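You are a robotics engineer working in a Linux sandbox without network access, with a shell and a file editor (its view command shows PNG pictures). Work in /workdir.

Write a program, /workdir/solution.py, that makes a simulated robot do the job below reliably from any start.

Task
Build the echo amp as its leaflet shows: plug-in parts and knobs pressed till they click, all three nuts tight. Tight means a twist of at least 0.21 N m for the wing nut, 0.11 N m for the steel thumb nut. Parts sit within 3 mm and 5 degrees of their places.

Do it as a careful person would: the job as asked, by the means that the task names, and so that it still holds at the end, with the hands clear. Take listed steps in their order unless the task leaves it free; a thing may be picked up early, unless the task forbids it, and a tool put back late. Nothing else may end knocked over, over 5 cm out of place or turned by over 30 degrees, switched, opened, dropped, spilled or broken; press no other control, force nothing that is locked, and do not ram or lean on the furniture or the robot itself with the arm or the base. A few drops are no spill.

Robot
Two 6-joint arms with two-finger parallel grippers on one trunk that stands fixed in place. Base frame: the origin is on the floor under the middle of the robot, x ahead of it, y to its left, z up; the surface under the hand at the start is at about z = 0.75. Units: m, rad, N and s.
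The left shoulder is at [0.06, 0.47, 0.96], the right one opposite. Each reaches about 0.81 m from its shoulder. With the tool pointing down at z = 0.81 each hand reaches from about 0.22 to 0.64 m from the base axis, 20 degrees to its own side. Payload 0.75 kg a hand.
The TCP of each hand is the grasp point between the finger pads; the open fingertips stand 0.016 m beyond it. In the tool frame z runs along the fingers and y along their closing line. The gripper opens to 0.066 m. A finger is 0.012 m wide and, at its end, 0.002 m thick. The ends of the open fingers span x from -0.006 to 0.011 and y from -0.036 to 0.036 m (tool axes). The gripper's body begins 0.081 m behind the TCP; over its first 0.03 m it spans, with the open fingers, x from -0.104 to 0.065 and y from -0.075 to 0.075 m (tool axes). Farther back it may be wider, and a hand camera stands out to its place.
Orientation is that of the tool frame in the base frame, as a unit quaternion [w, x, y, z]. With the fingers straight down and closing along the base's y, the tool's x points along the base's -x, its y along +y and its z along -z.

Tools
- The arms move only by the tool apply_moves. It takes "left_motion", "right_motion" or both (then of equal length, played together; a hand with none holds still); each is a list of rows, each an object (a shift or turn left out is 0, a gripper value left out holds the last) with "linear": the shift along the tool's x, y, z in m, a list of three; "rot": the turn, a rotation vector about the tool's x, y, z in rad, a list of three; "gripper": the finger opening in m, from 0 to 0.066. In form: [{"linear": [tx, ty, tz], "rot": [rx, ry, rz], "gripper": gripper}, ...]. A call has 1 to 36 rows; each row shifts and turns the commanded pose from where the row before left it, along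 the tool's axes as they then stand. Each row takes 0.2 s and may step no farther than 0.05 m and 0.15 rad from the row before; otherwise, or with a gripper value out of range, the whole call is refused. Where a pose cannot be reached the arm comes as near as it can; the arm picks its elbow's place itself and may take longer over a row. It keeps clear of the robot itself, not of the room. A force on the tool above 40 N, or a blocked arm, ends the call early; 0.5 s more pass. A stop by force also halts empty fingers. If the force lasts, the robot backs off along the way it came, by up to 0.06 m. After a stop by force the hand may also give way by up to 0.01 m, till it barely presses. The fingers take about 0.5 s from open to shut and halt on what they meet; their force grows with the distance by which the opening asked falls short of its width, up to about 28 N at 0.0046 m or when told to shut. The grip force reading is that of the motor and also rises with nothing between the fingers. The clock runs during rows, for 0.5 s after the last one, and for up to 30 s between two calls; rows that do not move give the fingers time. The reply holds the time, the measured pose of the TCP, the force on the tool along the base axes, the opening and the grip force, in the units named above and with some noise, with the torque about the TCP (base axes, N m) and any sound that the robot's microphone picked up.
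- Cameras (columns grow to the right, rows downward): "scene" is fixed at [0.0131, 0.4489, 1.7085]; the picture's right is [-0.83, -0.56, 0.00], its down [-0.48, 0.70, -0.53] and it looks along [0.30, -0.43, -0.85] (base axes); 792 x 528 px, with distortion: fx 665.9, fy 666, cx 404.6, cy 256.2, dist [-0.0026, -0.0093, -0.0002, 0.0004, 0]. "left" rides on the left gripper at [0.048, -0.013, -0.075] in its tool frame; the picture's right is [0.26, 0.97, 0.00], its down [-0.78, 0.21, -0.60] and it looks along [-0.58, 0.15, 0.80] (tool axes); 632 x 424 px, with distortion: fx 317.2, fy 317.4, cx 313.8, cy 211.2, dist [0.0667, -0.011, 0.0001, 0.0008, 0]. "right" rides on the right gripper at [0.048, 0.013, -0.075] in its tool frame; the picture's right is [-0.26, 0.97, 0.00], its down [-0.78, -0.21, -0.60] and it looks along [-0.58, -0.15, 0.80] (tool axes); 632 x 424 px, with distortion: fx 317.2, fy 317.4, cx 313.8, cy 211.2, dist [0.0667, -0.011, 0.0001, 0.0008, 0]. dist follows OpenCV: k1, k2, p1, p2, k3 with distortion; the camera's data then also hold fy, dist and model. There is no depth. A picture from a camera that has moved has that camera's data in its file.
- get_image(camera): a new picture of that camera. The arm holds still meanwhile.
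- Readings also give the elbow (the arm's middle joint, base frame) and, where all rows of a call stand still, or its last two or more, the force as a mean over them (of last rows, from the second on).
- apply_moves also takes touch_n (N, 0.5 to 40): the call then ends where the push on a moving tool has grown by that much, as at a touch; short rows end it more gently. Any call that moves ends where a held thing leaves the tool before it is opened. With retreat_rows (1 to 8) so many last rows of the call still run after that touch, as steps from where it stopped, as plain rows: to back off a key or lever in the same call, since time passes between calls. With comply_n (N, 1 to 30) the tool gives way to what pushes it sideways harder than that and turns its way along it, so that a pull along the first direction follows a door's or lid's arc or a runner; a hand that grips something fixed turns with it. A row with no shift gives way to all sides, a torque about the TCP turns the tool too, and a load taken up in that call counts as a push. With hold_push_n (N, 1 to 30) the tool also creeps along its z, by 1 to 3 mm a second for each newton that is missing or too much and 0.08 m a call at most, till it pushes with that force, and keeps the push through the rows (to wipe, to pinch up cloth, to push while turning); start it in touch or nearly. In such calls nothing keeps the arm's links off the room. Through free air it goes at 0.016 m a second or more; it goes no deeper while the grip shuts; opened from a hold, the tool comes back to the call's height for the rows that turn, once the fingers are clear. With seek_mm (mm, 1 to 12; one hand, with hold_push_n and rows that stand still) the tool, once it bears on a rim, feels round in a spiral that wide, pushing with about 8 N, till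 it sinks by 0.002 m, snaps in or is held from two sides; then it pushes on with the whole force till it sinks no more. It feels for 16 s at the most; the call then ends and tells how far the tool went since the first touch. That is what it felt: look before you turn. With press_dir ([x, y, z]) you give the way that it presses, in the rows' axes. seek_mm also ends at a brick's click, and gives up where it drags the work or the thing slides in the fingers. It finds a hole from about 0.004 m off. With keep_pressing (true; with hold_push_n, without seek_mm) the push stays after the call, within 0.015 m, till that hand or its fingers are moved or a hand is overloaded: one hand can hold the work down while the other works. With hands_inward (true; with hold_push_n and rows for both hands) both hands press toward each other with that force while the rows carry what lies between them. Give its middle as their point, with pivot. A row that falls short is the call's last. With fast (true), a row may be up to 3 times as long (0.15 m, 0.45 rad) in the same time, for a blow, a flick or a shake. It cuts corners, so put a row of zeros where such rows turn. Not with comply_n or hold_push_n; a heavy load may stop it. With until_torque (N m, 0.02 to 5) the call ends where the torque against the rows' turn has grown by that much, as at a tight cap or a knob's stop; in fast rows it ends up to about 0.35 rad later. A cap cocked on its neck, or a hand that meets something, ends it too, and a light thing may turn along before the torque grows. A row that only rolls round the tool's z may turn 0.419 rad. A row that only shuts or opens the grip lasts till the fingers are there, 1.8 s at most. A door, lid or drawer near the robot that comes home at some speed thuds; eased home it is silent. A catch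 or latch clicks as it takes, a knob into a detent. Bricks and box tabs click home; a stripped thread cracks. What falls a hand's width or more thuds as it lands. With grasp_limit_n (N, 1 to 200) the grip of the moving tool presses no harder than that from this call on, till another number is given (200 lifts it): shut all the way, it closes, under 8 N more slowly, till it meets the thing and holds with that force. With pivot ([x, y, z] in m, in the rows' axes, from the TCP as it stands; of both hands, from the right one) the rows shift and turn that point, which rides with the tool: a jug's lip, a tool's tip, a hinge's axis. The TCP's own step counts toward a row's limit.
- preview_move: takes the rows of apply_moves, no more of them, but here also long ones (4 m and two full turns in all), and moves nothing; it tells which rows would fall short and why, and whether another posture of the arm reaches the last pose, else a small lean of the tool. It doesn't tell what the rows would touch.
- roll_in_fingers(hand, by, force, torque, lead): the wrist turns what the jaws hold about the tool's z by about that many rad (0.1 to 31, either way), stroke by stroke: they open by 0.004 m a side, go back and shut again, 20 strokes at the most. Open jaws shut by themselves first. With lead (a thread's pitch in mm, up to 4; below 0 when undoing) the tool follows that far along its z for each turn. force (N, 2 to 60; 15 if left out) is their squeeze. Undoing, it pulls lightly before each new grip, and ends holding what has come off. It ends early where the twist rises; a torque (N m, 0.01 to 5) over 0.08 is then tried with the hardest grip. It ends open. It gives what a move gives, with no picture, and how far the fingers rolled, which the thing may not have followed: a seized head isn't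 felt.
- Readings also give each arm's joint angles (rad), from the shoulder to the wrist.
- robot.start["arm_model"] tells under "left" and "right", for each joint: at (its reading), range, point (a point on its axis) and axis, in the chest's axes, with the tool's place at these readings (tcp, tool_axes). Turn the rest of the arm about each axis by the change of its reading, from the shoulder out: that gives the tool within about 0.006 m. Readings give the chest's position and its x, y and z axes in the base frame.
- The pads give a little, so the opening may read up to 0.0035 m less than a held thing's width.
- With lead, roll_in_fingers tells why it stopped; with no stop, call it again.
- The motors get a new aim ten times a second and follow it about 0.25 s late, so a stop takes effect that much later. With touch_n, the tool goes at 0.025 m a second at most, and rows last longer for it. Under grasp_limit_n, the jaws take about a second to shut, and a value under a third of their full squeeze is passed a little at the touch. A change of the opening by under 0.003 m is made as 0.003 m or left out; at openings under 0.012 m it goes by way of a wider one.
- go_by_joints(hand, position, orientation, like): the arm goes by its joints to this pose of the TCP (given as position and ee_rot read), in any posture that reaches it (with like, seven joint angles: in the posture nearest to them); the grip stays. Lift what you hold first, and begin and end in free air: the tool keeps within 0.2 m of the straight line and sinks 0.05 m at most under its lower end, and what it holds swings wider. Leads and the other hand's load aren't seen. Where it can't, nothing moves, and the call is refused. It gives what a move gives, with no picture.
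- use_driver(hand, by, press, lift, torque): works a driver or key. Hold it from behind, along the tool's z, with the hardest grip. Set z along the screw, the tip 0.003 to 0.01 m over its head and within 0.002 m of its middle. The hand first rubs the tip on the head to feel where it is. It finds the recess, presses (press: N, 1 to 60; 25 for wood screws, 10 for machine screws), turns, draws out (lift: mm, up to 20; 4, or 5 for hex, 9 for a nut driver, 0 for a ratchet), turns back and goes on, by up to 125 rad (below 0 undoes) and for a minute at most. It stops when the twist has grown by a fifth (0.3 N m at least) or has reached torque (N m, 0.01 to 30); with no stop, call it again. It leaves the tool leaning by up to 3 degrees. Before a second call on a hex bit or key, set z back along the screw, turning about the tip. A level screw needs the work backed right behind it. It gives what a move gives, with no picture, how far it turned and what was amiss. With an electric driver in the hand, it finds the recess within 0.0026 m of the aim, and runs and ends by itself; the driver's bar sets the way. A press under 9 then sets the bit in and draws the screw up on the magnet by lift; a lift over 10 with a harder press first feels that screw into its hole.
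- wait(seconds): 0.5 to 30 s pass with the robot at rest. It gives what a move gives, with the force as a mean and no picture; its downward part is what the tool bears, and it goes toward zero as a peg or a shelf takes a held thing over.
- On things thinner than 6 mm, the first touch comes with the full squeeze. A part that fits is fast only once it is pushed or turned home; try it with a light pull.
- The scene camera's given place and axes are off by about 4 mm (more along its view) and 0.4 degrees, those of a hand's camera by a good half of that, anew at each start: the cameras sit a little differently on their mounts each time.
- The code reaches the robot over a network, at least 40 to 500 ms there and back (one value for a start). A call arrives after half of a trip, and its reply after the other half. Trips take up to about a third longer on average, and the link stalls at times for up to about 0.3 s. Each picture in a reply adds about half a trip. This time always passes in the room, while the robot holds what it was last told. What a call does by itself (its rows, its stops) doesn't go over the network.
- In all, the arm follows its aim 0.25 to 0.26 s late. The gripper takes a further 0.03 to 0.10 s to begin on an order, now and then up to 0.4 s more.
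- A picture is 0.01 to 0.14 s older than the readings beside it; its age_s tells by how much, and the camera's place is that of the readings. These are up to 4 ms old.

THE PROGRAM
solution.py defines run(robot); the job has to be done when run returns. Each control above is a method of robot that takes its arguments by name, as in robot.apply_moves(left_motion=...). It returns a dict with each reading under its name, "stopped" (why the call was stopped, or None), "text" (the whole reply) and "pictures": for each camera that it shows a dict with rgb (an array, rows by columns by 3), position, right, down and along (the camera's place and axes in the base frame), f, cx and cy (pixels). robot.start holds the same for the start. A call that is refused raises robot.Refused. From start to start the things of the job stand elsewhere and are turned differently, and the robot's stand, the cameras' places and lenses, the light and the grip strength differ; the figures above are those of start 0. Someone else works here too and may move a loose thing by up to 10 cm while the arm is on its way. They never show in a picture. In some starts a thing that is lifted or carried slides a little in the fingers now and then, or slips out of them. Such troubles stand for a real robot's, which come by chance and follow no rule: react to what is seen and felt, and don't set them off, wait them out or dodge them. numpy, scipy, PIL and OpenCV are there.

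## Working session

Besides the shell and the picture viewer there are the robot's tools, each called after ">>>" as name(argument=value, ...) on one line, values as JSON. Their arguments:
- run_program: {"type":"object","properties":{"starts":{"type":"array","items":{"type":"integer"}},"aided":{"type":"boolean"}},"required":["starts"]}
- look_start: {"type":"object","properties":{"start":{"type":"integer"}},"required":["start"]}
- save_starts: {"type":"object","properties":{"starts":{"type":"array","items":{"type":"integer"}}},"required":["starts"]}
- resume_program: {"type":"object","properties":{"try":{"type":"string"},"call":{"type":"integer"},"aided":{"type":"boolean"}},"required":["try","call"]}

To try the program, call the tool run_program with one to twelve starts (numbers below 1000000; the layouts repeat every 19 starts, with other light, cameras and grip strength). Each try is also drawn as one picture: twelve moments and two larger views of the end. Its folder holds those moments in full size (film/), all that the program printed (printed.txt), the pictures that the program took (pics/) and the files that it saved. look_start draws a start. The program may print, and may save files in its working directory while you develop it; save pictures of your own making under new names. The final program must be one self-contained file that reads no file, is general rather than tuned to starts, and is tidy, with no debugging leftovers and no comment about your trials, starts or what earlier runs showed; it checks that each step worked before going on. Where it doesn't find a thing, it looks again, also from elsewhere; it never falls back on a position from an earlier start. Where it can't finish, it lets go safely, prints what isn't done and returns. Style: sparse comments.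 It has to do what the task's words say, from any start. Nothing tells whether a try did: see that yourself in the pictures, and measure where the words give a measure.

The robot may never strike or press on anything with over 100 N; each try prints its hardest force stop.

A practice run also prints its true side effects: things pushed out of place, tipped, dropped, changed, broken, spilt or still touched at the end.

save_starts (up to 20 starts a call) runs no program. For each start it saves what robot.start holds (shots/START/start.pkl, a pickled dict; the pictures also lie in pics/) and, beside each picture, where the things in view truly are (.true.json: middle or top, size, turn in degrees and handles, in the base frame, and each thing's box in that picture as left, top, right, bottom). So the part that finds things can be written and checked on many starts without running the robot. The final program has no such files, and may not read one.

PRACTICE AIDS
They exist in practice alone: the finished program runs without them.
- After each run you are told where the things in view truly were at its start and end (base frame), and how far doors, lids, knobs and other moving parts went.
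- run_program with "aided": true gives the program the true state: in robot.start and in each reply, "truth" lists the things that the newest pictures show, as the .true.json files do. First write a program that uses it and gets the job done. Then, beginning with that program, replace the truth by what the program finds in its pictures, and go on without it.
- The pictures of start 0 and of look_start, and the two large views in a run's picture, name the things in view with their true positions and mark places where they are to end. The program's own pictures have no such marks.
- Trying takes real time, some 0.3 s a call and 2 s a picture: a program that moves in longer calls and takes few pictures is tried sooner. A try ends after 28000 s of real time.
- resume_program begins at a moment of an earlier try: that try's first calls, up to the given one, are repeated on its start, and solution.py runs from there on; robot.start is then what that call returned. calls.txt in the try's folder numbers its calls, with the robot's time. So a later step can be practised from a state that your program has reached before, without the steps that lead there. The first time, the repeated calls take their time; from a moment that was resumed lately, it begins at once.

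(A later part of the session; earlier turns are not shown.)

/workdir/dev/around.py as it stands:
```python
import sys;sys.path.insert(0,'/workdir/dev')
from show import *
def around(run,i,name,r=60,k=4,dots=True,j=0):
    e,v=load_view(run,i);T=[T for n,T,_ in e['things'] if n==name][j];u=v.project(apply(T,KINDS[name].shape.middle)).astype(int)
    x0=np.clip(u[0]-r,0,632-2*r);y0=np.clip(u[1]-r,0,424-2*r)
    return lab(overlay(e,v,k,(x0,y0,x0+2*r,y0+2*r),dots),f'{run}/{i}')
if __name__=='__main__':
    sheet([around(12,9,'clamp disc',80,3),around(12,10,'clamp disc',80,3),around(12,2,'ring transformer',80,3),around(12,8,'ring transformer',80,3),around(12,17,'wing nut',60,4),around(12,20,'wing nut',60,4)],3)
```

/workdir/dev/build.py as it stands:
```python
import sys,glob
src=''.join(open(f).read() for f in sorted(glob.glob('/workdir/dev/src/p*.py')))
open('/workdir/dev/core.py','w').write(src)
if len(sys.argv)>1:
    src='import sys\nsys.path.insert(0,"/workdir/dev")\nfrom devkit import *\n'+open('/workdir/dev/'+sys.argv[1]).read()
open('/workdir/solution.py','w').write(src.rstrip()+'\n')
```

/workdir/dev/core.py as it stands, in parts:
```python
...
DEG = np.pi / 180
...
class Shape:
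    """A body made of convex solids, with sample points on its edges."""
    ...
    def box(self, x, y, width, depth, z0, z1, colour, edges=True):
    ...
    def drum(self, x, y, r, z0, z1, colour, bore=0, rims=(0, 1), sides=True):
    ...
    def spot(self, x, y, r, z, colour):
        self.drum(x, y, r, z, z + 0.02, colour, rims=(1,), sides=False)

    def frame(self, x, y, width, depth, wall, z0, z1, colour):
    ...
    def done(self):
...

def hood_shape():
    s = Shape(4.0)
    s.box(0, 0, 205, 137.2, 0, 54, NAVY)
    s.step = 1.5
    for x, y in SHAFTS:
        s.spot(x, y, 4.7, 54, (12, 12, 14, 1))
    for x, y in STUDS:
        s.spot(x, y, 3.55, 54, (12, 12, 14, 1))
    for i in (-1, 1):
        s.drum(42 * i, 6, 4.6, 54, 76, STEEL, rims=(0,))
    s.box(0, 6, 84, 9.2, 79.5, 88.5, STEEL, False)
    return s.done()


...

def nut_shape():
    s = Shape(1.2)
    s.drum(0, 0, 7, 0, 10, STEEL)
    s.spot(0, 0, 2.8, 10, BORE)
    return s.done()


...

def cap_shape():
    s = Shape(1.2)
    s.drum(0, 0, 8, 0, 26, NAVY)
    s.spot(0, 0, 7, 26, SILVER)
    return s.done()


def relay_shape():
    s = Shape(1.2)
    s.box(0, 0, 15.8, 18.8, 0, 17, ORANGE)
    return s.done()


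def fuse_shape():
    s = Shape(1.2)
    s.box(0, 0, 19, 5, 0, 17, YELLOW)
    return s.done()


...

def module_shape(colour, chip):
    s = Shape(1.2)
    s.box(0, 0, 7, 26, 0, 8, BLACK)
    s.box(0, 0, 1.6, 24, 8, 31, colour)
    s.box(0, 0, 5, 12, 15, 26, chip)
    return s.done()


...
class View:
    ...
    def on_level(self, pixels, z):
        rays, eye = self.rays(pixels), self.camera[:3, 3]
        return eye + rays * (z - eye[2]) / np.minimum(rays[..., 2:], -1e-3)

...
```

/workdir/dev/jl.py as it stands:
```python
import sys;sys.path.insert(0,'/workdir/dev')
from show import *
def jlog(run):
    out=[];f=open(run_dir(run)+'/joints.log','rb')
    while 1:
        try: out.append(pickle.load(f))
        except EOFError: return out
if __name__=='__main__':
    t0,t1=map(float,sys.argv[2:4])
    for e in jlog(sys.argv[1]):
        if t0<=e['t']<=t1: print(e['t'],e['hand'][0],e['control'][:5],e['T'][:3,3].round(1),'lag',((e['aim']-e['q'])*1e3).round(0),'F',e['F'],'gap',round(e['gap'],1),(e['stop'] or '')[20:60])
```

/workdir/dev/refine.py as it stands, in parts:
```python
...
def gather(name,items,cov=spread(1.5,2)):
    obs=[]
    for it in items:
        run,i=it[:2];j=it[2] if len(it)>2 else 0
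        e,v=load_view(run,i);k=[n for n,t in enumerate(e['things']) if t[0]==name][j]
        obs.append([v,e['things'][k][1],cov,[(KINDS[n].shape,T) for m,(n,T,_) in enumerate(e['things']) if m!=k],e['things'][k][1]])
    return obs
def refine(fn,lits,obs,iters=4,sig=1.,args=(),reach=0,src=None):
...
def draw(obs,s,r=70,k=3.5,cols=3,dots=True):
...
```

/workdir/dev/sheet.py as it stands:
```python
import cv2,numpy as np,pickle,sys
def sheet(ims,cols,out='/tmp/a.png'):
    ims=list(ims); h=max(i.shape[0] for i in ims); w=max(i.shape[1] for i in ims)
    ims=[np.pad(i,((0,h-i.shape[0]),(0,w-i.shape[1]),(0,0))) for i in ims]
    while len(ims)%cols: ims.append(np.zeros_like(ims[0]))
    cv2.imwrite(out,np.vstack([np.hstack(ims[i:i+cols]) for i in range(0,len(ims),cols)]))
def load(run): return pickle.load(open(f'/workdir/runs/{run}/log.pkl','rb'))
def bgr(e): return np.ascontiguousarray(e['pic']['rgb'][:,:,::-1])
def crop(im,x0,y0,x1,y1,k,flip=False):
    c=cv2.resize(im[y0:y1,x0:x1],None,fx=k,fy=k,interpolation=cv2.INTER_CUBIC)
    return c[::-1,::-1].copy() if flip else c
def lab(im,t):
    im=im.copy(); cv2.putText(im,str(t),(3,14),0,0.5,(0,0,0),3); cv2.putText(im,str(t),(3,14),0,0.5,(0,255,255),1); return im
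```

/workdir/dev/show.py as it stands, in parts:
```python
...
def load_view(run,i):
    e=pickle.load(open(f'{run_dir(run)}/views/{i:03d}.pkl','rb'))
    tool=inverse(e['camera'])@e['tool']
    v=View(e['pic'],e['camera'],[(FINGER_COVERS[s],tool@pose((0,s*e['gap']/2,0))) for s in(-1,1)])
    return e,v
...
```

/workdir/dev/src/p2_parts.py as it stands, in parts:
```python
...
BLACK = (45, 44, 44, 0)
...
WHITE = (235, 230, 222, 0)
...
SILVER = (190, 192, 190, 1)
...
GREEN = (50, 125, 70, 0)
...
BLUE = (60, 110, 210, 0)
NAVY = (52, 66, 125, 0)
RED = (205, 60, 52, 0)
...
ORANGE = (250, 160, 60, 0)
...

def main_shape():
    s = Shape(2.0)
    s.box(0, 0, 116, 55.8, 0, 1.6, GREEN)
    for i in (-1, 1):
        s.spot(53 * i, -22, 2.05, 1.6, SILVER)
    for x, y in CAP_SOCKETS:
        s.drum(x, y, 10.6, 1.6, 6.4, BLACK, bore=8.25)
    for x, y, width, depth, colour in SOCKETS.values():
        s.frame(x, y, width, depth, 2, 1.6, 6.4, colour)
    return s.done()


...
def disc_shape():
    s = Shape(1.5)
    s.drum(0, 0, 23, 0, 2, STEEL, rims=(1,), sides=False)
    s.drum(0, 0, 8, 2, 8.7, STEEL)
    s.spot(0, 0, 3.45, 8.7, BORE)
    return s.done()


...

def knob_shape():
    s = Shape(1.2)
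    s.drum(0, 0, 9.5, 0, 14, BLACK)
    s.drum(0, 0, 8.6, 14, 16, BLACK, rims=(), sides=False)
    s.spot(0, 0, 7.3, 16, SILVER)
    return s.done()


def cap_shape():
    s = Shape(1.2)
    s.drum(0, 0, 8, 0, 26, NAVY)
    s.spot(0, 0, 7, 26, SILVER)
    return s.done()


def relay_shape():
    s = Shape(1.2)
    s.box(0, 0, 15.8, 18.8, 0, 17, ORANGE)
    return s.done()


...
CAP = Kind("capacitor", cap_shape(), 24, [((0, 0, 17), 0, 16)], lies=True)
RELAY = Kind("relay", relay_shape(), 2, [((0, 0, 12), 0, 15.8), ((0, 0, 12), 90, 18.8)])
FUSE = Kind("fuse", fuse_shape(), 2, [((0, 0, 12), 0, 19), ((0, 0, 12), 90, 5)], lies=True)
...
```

>>> resume_program(try="025_start0", call=389)

```text
start 0: the program ran to its end; ended at 618 s after 62 calls; force stops 2, the hardest at 40 N; side effects: none; picture: runs/026_start0/film.png
truly, at the start (base frame, m): amplifier chassis middle [0.466, -0.03, 0.786], turned -88.0 degrees; ring transformer middle [0.346, 0.15, 0.763], turned -51.0 degrees; clamp disc middle [0.307, -0.032, 0.754], turned -39.0 degrees; main board middle [0.513, -0.228, 0.764], turned -90.0 degrees; tone board middle [0.512, -0.314, 0.772], turned 0.0 degrees; amplifier hood middle [0.488, 0.214, 0.795], turned 89.0 degrees; wing nut middle [0.394, 0.392, 0.757], turned -120.0 degrees; capacitor middle [0.454, -0.504, 0.758], turned 93.0 degrees; capacitor middle [0.373, -0.202, 0.758], turned 28.0 degrees; heat sink middle [0.578, -0.266, 0.757], turned -21.0 degrees; relay middle [0.313, -0.348, 0.758], turned 6.0 degrees; blue player module middle [0.311, -0.207, 0.769], turned -108.0 degrees; red radio module middle [0.297, -0.25, 0.769], turned -108.0 degrees; flat fuse middle [0.597, -0.384, 0.753], turned 28.0 degrees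; steel thumb nut middle [0.325, -0.513, 0.755], turned -107.0 degrees; steel thumb nut middle [0.387, -0.346, 0.755], turned -18.0 degrees
truly, at the end (base frame, m): amplifier chassis middle [0.348, -0.015, 0.786], turned -88.0 degrees; ring transformer middle [0.376, 0.048, 0.77], turned -88.0 degrees; clamp disc middle [0.375, 0.048, 0.787], turned -19.0 degrees; main board middle [0.379, -0.048, 0.77], turned -89.0 degrees; tone board middle [0.302, -0.016, 0.802], turned -88.0 degrees; amplifier hood middle [0.488, 0.214, 0.795], turned 89.0 degrees; wing nut middle [0.376, 0.048, 0.798], turned -101.0 degrees; capacitor middle [0.454, -0.504, 0.758], turned 93.0 degrees; capacitor middle [0.373, -0.202, 0.758], turned 28.0 degrees; heat sink middle [0.578, -0.266, 0.757], turned -21.0 degrees; relay middle [0.394, -0.09, 0.777], turned -89.0 degrees; blue player module middle [0.311, -0.207, 0.769], turned -108.0 degrees; red radio module middle [0.297, -0.25, 0.769], turned -108.0 degrees; flat fuse middle [0.597, -0.384, 0.753], turned 28.0 degrees; steel thumb nut middle [0.325, -0.513, 0.755], turned -107.0 degrees; steel thumb nut middle [0.387, -0.346, 0.755], turned -18.0 degrees
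ORBIT relay
  v0 r | relay ok 0.56/48 d=[-0.1 -0.9  0.3] 1.3
  v1 r | relay ok 0.76/50 d=[-0.5 -0.3 -0.1] 0.7
  v2 r | relay ok 0.70/49 d=[-0.1 -0.4  0.3] 0.5
ORBIT blue module
  v3 r | blue module ok 0.77/139 d=[-0.1 -0.5  0. ] 0.2
  v4 r | blue module ok 0.72/125 d=[-0.2  0.2  0.2] 0.2
  v5 r | blue module ok 0.77/114 d=[-0.1  0.1  0.1] 0.1
  v6 r | blue module ok 0.79/147 d=[ 0.6 -0.  -0.2] 0.1
  v7 r | blue module NO 0.55/100 d=[ 0.  0. -0.] 0.0
ORBIT red module
  v8 r | red module ok 0.70/130 d=[-0.4  0.3  0. ] 0.2
  v9 r | red module ok 0.71/131 d=[ 0.3 -0.   0.2] 0.2
  v10 r | red module ok 0.72/106 d=[ 0.1 -0.2 -0. ] 0.1
  v11 r | red module ok 0.70/131 d=[ 0.1 -0.2  0. ] 0.1
ORBIT capacitor
  v12 r | capacitor NO 0.46/43 d=[ 0. -0.  0.] 0.0
  v13 r | capacitor NO 0.46/55 d=[ 0. -0.  0.] 0.0
  v14 r | capacitor NO 0.44/55 d=[ 0. -0. -0.] 0.0
ORBIT thumb nut
  v15 r | thumb nut ok 0.92/72 d=[ 0.8 -0.7 -0.2] 0.0
  v16 r | thumb nut ok 0.83/63 d=[-0.3  0.1 -0.1] 0.0
ORBIT heat sink
ORBIT fuse
  v17 r | fuse ok 0.75/71 d=[ 1.3 -0.4  0.1] 0.2
  v18 r | fuse ok 0.87/69 d=[-0.3  0.4 -0.2] 0.1
    #430 apply_moves t=571.9 stop=stopped in row 10 (right hand): the force on the tool passed its limit at 40 N (the readings are from after the stop); the commanded pose is now the measured one []
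the arm was stopped on its way
    #431 apply_moves t=573.5 stop=stopped in row 5 (right hand): the arm was blocked (hand on something outside); the commanded pose is now the measured one []
the arm was stopped on its way
    #432 apply_moves t=575.0 stop=stopped in row 5 (right hand): the arm was blocked (hand on something outside); the commanded pose is now the measured one []
the arm was stopped on its way
ORBIT capacitor
  v19 r | capacitor ok 0.80/86 d=[ 0.7 -0.9 -0.7] 0.8
  v20 r | capacitor ok 0.76/69 d=[-0.1  0.3 -0.3] 0.0
  v21 r | capacitor ok 0.70/52 d=[-0.2 -0.1 -0.2] 0.1
ORBIT knob
  v22 l | knob NO 0.39/47 d=[-0.  0.  0.] 0.0
  v23 l | knob NO 0.41/48 d=[-0. -0. -0.] 0.0
ORBIT hood
  v24 l | hood ok 0.92/180 d=[ 0.7 -1.3  1.2] 0.1
  v25 l | hood ok 0.95/172 d=[ 0.3 -1.   0.5] 0.1
  v26 l | hood ok 0.94/153 d=[ 0.2 -0.1  0.3] 0.1
SAVED orbits call 451 t 618.0
```

```bash
cd /workdir; python3 dev/jl.py 26 555 590; python3 dev/show.py 26 fn 17 18 19 3 12 22
```

```text
557.3 r apply [ 393.5 -339.   792.4] lag [ 3. -5. -9. -1. -4. -4.] F [-9.2 -2.7  2. ] gap 66.0 
565.0 r apply [ 591.4 -393.8  782.6] lag [  5.  -2. -14.  -1.   7.   5.] F [1.3 0.6 4.1] gap 66.0 
569.0 r apply [ 598.1 -394.9  780.4] lag [  6.  -5. -16.  -1.  -0.   9.] F [-11.5  -1.4   3.4] gap 66.0 
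571.9 r apply [ 598.5 -393.5  853.4] lag [0. 0. 0. 0. 0. 0.] F [10.   2.1  2.2] gap 66.0 ight hand): the force on the tool passed
573.5 r apply [ 597.8 -394.7  853.2] lag [0. 0. 0. 0. 0. 0.] F [1.2 0.4 1.8] gap 66.0 ght hand): the arm was blocked (hand on 
575.0 r apply [ 595.4 -396.9  854.3] lag [0. 0. 0. 0. 0. 0.] F [-18.4  -2.7  -0.5] gap 66.0 ght hand): the arm was blocked (hand on 
577.5 r apply [ 463.2 -513.4  802.5] lag [  2. -22.  12. -12.  11.  22.] F [11.4 -0.9 -4.9] gap 66.0 
582.3 r apply [ 471.5 -507.6  803.2] lag [ 6.  7. 15. -6.  3. 21.] F [2.1 0.  4.5] gap 66.0 
587.2 r apply [ 463.8 -497.7  804. ] lag [ 2. 10. 15. -4.  3. 15.] F [3.  0.3 3.7] gap 66.0 
```

View /tmp/a.png

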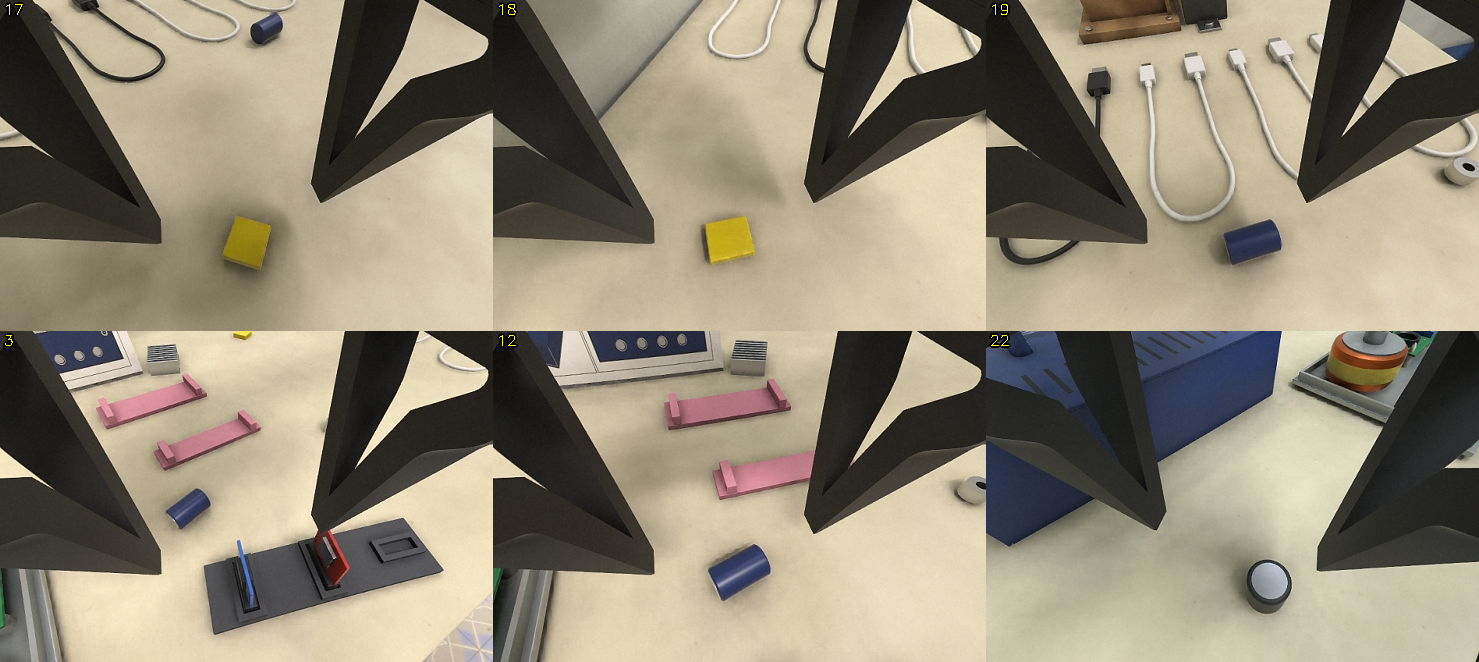

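View /workdir/runs/026_start0/film.png

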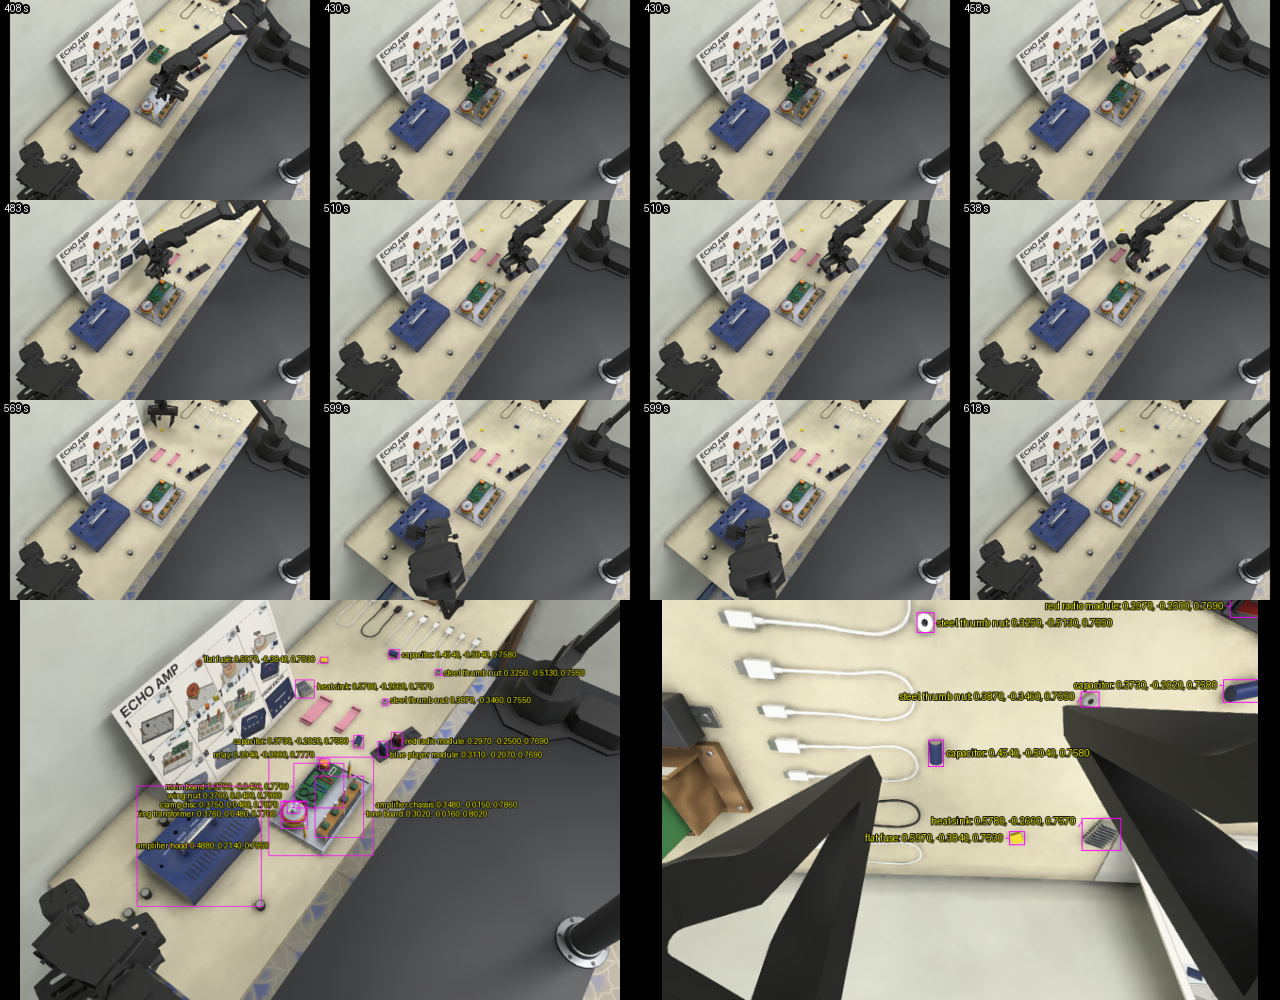

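```bash
cd /workdir/dev; cat > /tmp/t.py <<'EOF'
import sys;sys.path.insert(0,'/workdir/dev')
from around import *
e,v=load_view(26,18)
for u in [(110/.78,0),(0,0)]: pass
W,H=632,424
for (x,y) in [(602-493,112),(700-493,8)]:
    print(v.on_level(np.array([W-1-x/.78,H-1-y/.78]),750))
sheet([around(26,i,n,48,4,False,j) for i,n,j in [(3,'blue module',0),(4,'blue module',0),(5,'blue module',0),(6,'blue module',0),(8,'red module',0),(9,'red module',0),(10,'red module',0),(11,'red module',0),(12,'capacitor',1),(13,'capacitor',1),(17,'fuse',0),(18,'fuse',0)]],4)
EOF
python3 /tmp/t.py
```

```text
[ 699.36 -443.29  750.  ]
[ 693.27 -603.06  750.  ]
```

View /tmp/a.png

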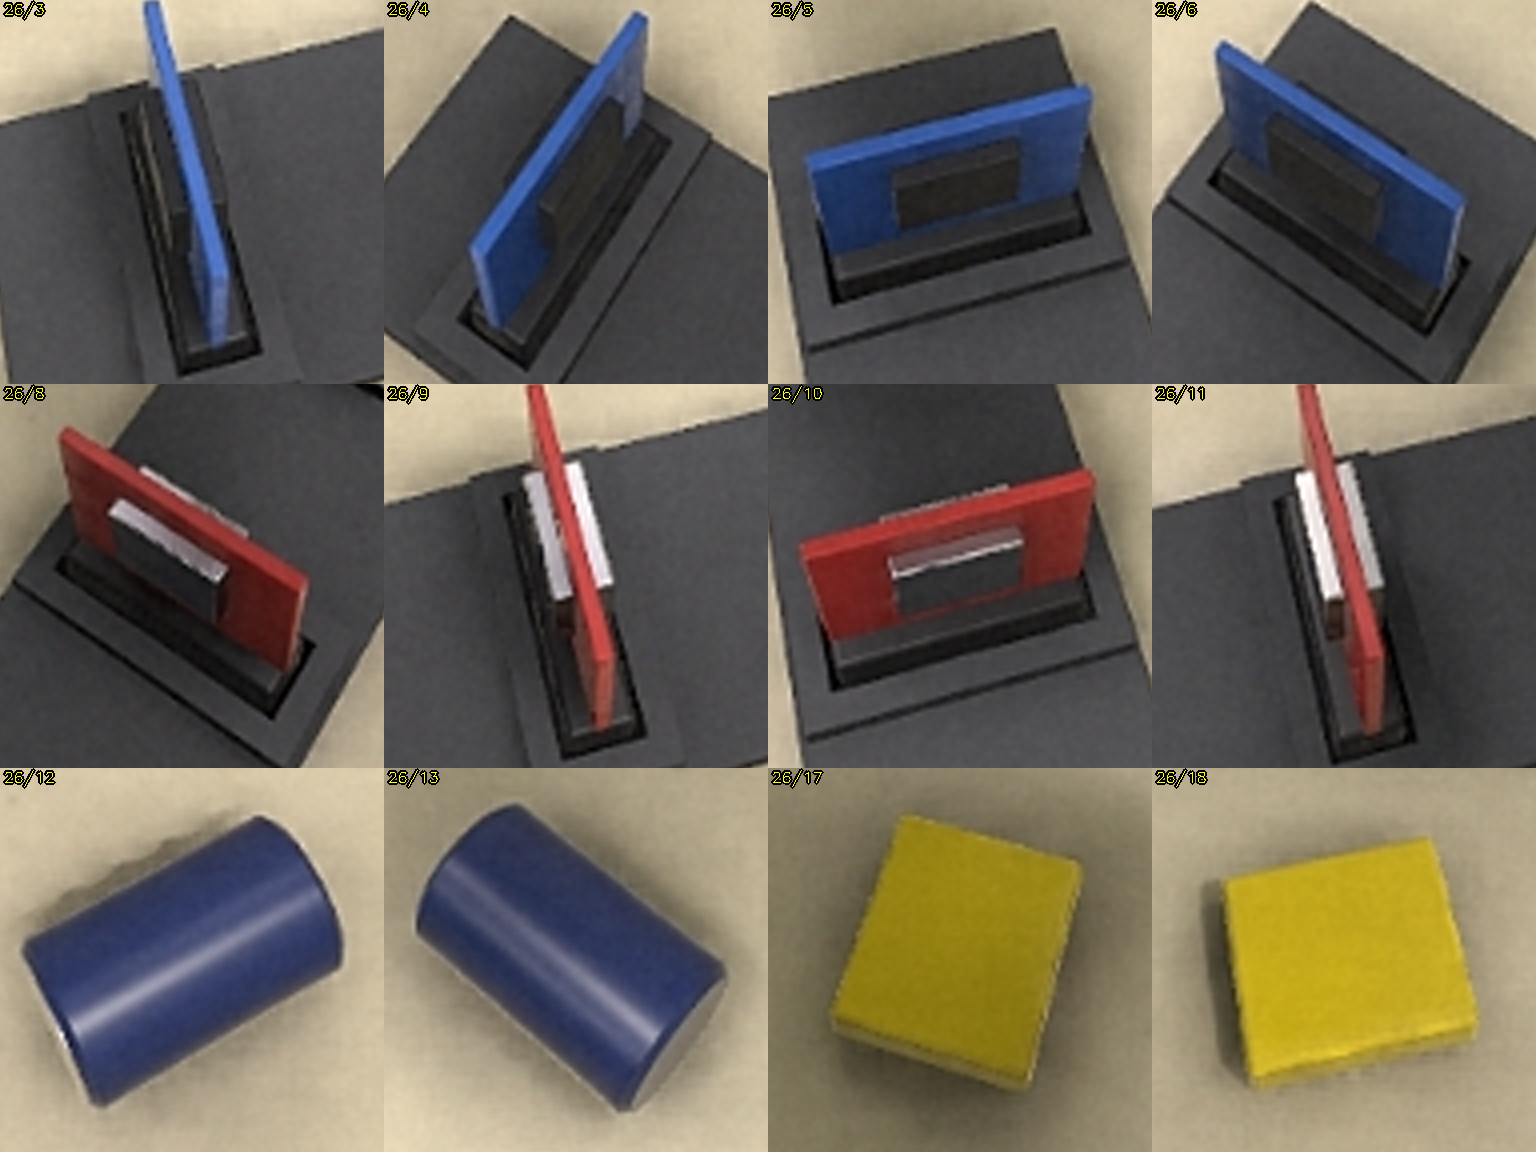

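```bash
cd /workdir/dev; cat > /tmp/t.py <<'EOF'
import sys;sys.path.insert(0,'/workdir/dev')
from refine import *
src='''def module_shape(colour, chip):
    s = Shape(1.2)
    s.box(0, 0, 7, 26, 0, 8, BLACK)
    s.box(0, 0, 1.6, 25.9, 8, 31, colour)
    s.box(0, 0, 5, 12, 15, 26, chip)
    return s.done()
'''.replace('15, 26,','15, 25,')
cov=np.diag(np.r_[1,1,.4,.5*DEG,.5*DEG,2*DEG]**2)
o=gather('blue module',[(26,i) for i in (3,4,5,6,7)],cov)
s=refine('module_shape','7 26 8 1.6 25.9 31 5 12 15 25',o,5,1.5,(BLUE,BLACK),src=src)
o2=gather('red module',[(26,i) for i in (8,9,10,11)],cov)
s2=refine('module_shape','7 26 8 1.6 25.9 31 5 12 15 25',o2,5,1.5,(RED,SILVER),src=src)
o=gather('thumb nut',[(26,15,1),(26,16,1)],cov)
s=refine('nut_shape','7 10 2.8',o,4)
o=gather('fuse',[(26,17),(26,18)],cov)
s=refine('fuse_shape','19 5 17',o,4)
o=gather('relay',[(26,0),(26,1),(26,2),(25,6),(25,7)],cov)
s=refine('relay_shape','15.8 18.8 17',o,4)
o=gather('capacitor',[(26,19,0),(26,20,0),(26,21,0)],cov)
s=refine('cap_shape','8 26 7',o,4)
o=gather('hood',[(26,24),(26,25),(26,26)],cov)
s=refine('hood_shape','205 137.2 54 4.7 3.55 42 4.6',o,4)
from around import around
sheet([around(26,i,n,r,384/2/r,d,j) for i,n,j,r,d in [(15,'thumb nut',1,32,0),(16,'thumb nut',1,32,1),(22,'knob',3,48,0),(23,'knob',3,48,1),(0,'relay',0,64,0),(1,'relay',0,64,1),(2,'relay',0,64,1),(19,'capacitor',0,48,1)]],4)
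EOF
python3 /tmp/t.py
```

```text
module_shape share [0.75 0.86 0.78 0.79 0.65]
7->6.96 26->26.04 8->8.73? 1.6->1.56 25.9->25.84 31->31.54? 5->5.00 12->11.82 15->15.67? 25->24.93?
module_shape share [0.83 0.79 0.88 0.79]
7->8.08 26->26.80 8->8.93? 1.6->1.53 25.9->26.19 31->31.00? 5->5.45 12->11.95 15->15.07? 25->26.68?
nut_shape share [0.95 0.96]
7->6.94 10->9.23? 2.8->2.84
fuse_shape share [0.84 0.9 ]
19->19.17 5->5.22? 17->16.88
relay_shape share [0.83 0.76 0.91 0.82 0.9 ]
15.8->15.07 18.8->18.78 17->16.56?
cap_shape share [0.99 0.95 0.97]
8->7.73 26->25.82 7->6.59?
hood_shape share [0.92 0.97 0.95]
205->204.73 137.2->137.04 54->54.30 4.7->4.82 3.55->3.60 42->41.96 4.6->4.83
```

View /tmp/a.png

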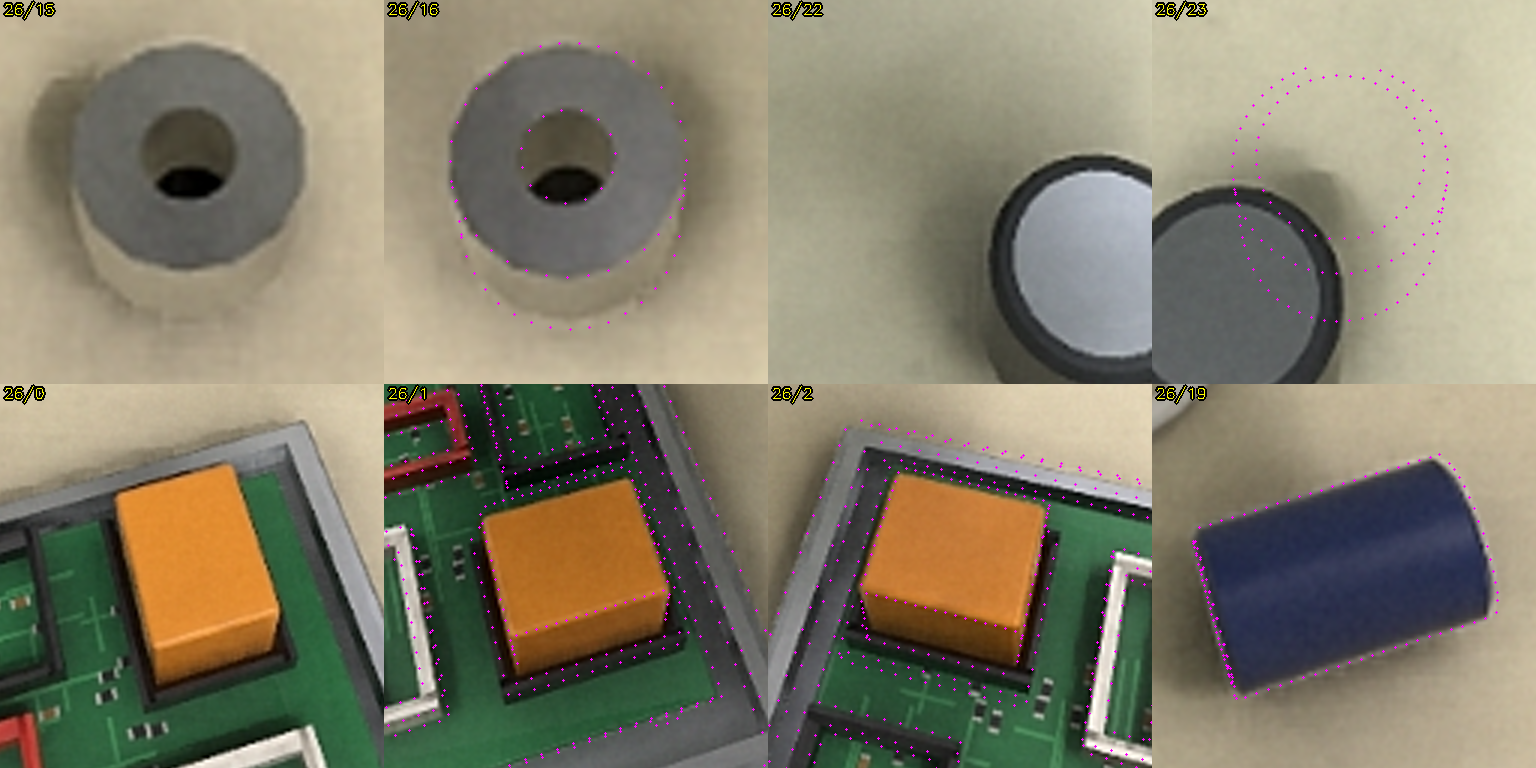

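```bash
cd /workdir/dev; python3 - <<'EOF'
import re
s=open('src/p2_parts.py').read()
s=s.replace('s.box(0, 0, 15.8, 18.8, 0, 17, ORANGE)','s.box(0, 0, 15, 18.8, 0, 16.8, ORANGE)')
s=s.replace('((0, 0, 12), 0, 15.8), ((0, 0, 12), 90, 18.8)','((0, 0, 12), 0, 15), ((0, 0, 12), 90, 19)')
s=s.replace('''    s.box(0, 0, 7, 26, 0, 8, BLACK)
    s.box(0, 0, 1.6, 24, 8, 31, colour)
    s.box(0, 0, 5, 12, 15, 26, chip)''','''    s.box(0, 0, 7, 26, 0, 9, BLACK)
    s.box(0, 0, 1.6, 26, 9, 31, colour)
    s.box(0, 0, 5.2, 12, 15, 25.5, chip)''')
s=s.replace('''    s.drum(0, 0, 8, 0, 26, NAVY)
    s.spot(0, 0, 7, 26, SILVER)''','''    s.drum(0, 0, 7.85, 0, 25.9, NAVY)
    s.spot(0, 0, 6.7, 25.9, SILVER)''')
open('src/p2_parts.py','w').write(s)
EOF
python3 build.py; cat > /tmp/t.py <<'EOF'
import sys;sys.path.insert(0,'/workdir/dev')
from refine import *
src='''def main_shape():
    s = Shape(2.0)
    s.box(0, 0, 116, 55.8, 0, 1.6, GREEN)
    for i in (-1, 1):
        s.spot(53 * i, -22, 2.05, 1.6, SILVER)
    for x, y in [(-40, 13.35), (-40.0, -10.65)]:
        s.drum(x, y, 10.6, 1.6, 6.4, BLACK, bore=8.25)
    for x, y, width, depth, colour in [(2.0, 18.3, 44.3, 18.4, BLACK),(40.5, 14.3, 20.5, 23.3, BLACK),(-12, -9.65, 11.6, 30.6, BLUE),(14, -9.64, 11.6, 30.6, RED),(39, -9.66, 23.6, 9.7, WHITE)]:
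        s.frame(x, y, width, depth, 2.01, 1.6, 6.4, colour)
    return s.done()
'''.replace('Shape(2.0)','Shape(1.5)')
cov=np.diag(np.r_[1,1,1,1*DEG,1*DEG,1*DEG]**2)
o=gather('main board',[(25,i) for i in (0,1,2,3,4,5,9,10,11)]+[(26,0),(26,1),(26,2)],cov)
s=refine('main_shape','55.8 53 22 2.05 40 13.35 40.0 10.65 10.6 6.4 8.25 2.0 18.3 44.3 18.4 40.5 14.3 20.5 23.3 12 9.65 11.6 30.6 14 9.64 39 9.66 23.6 9.7 2.01',o,5,1.,src=src)
draw([o[1],o[2],o[7],o[10]],s,150,2.5,2)
cov=np.diag(np.r_[10,10,.4,.5*DEG,.5*DEG,2*DEG]**2)
o=gather('knob',[(26,22,3),(26,23,3)],cov)
s=refine('knob_shape','9.5 14 7.3',o,4,reach=45);print([x[1][:3,3] for x in o])
EOF
python3 /tmp/t.py
```

```text
main_shape share [0.74 0.69 0.71 0.71 0.73 0.73 0.76 0.78 0.77 0.82 0.81 0.77]
55.8->55.75 53->53.02 22->22.06 2.05->2.21 40->40.11 13.35->12.90 40.0->40.11 10.65->11.04 10.6->10.57 6.4->6.22 8.25->8.21 2.0->1.94 18.3->17.98 44.3->44.65 18.4->18.53 40.5->40.72 14.3->13.95 20.5->20.50 23.3->23.38 12->12.11 9.65->9.97 11.6->11.49 30.6->30.42 14->13.99 9.64->9.95 39->39.08 9.66->10.04 23.6->23.57 9.7->9.76 2.01->1.94
knob_shape share [0.96 0.99]
9.5->9.54 14->14.77 7.3->7.56
[array([314.1 , 244.21, 750.07]), array([314.03, 244.17, 749.95])]
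```

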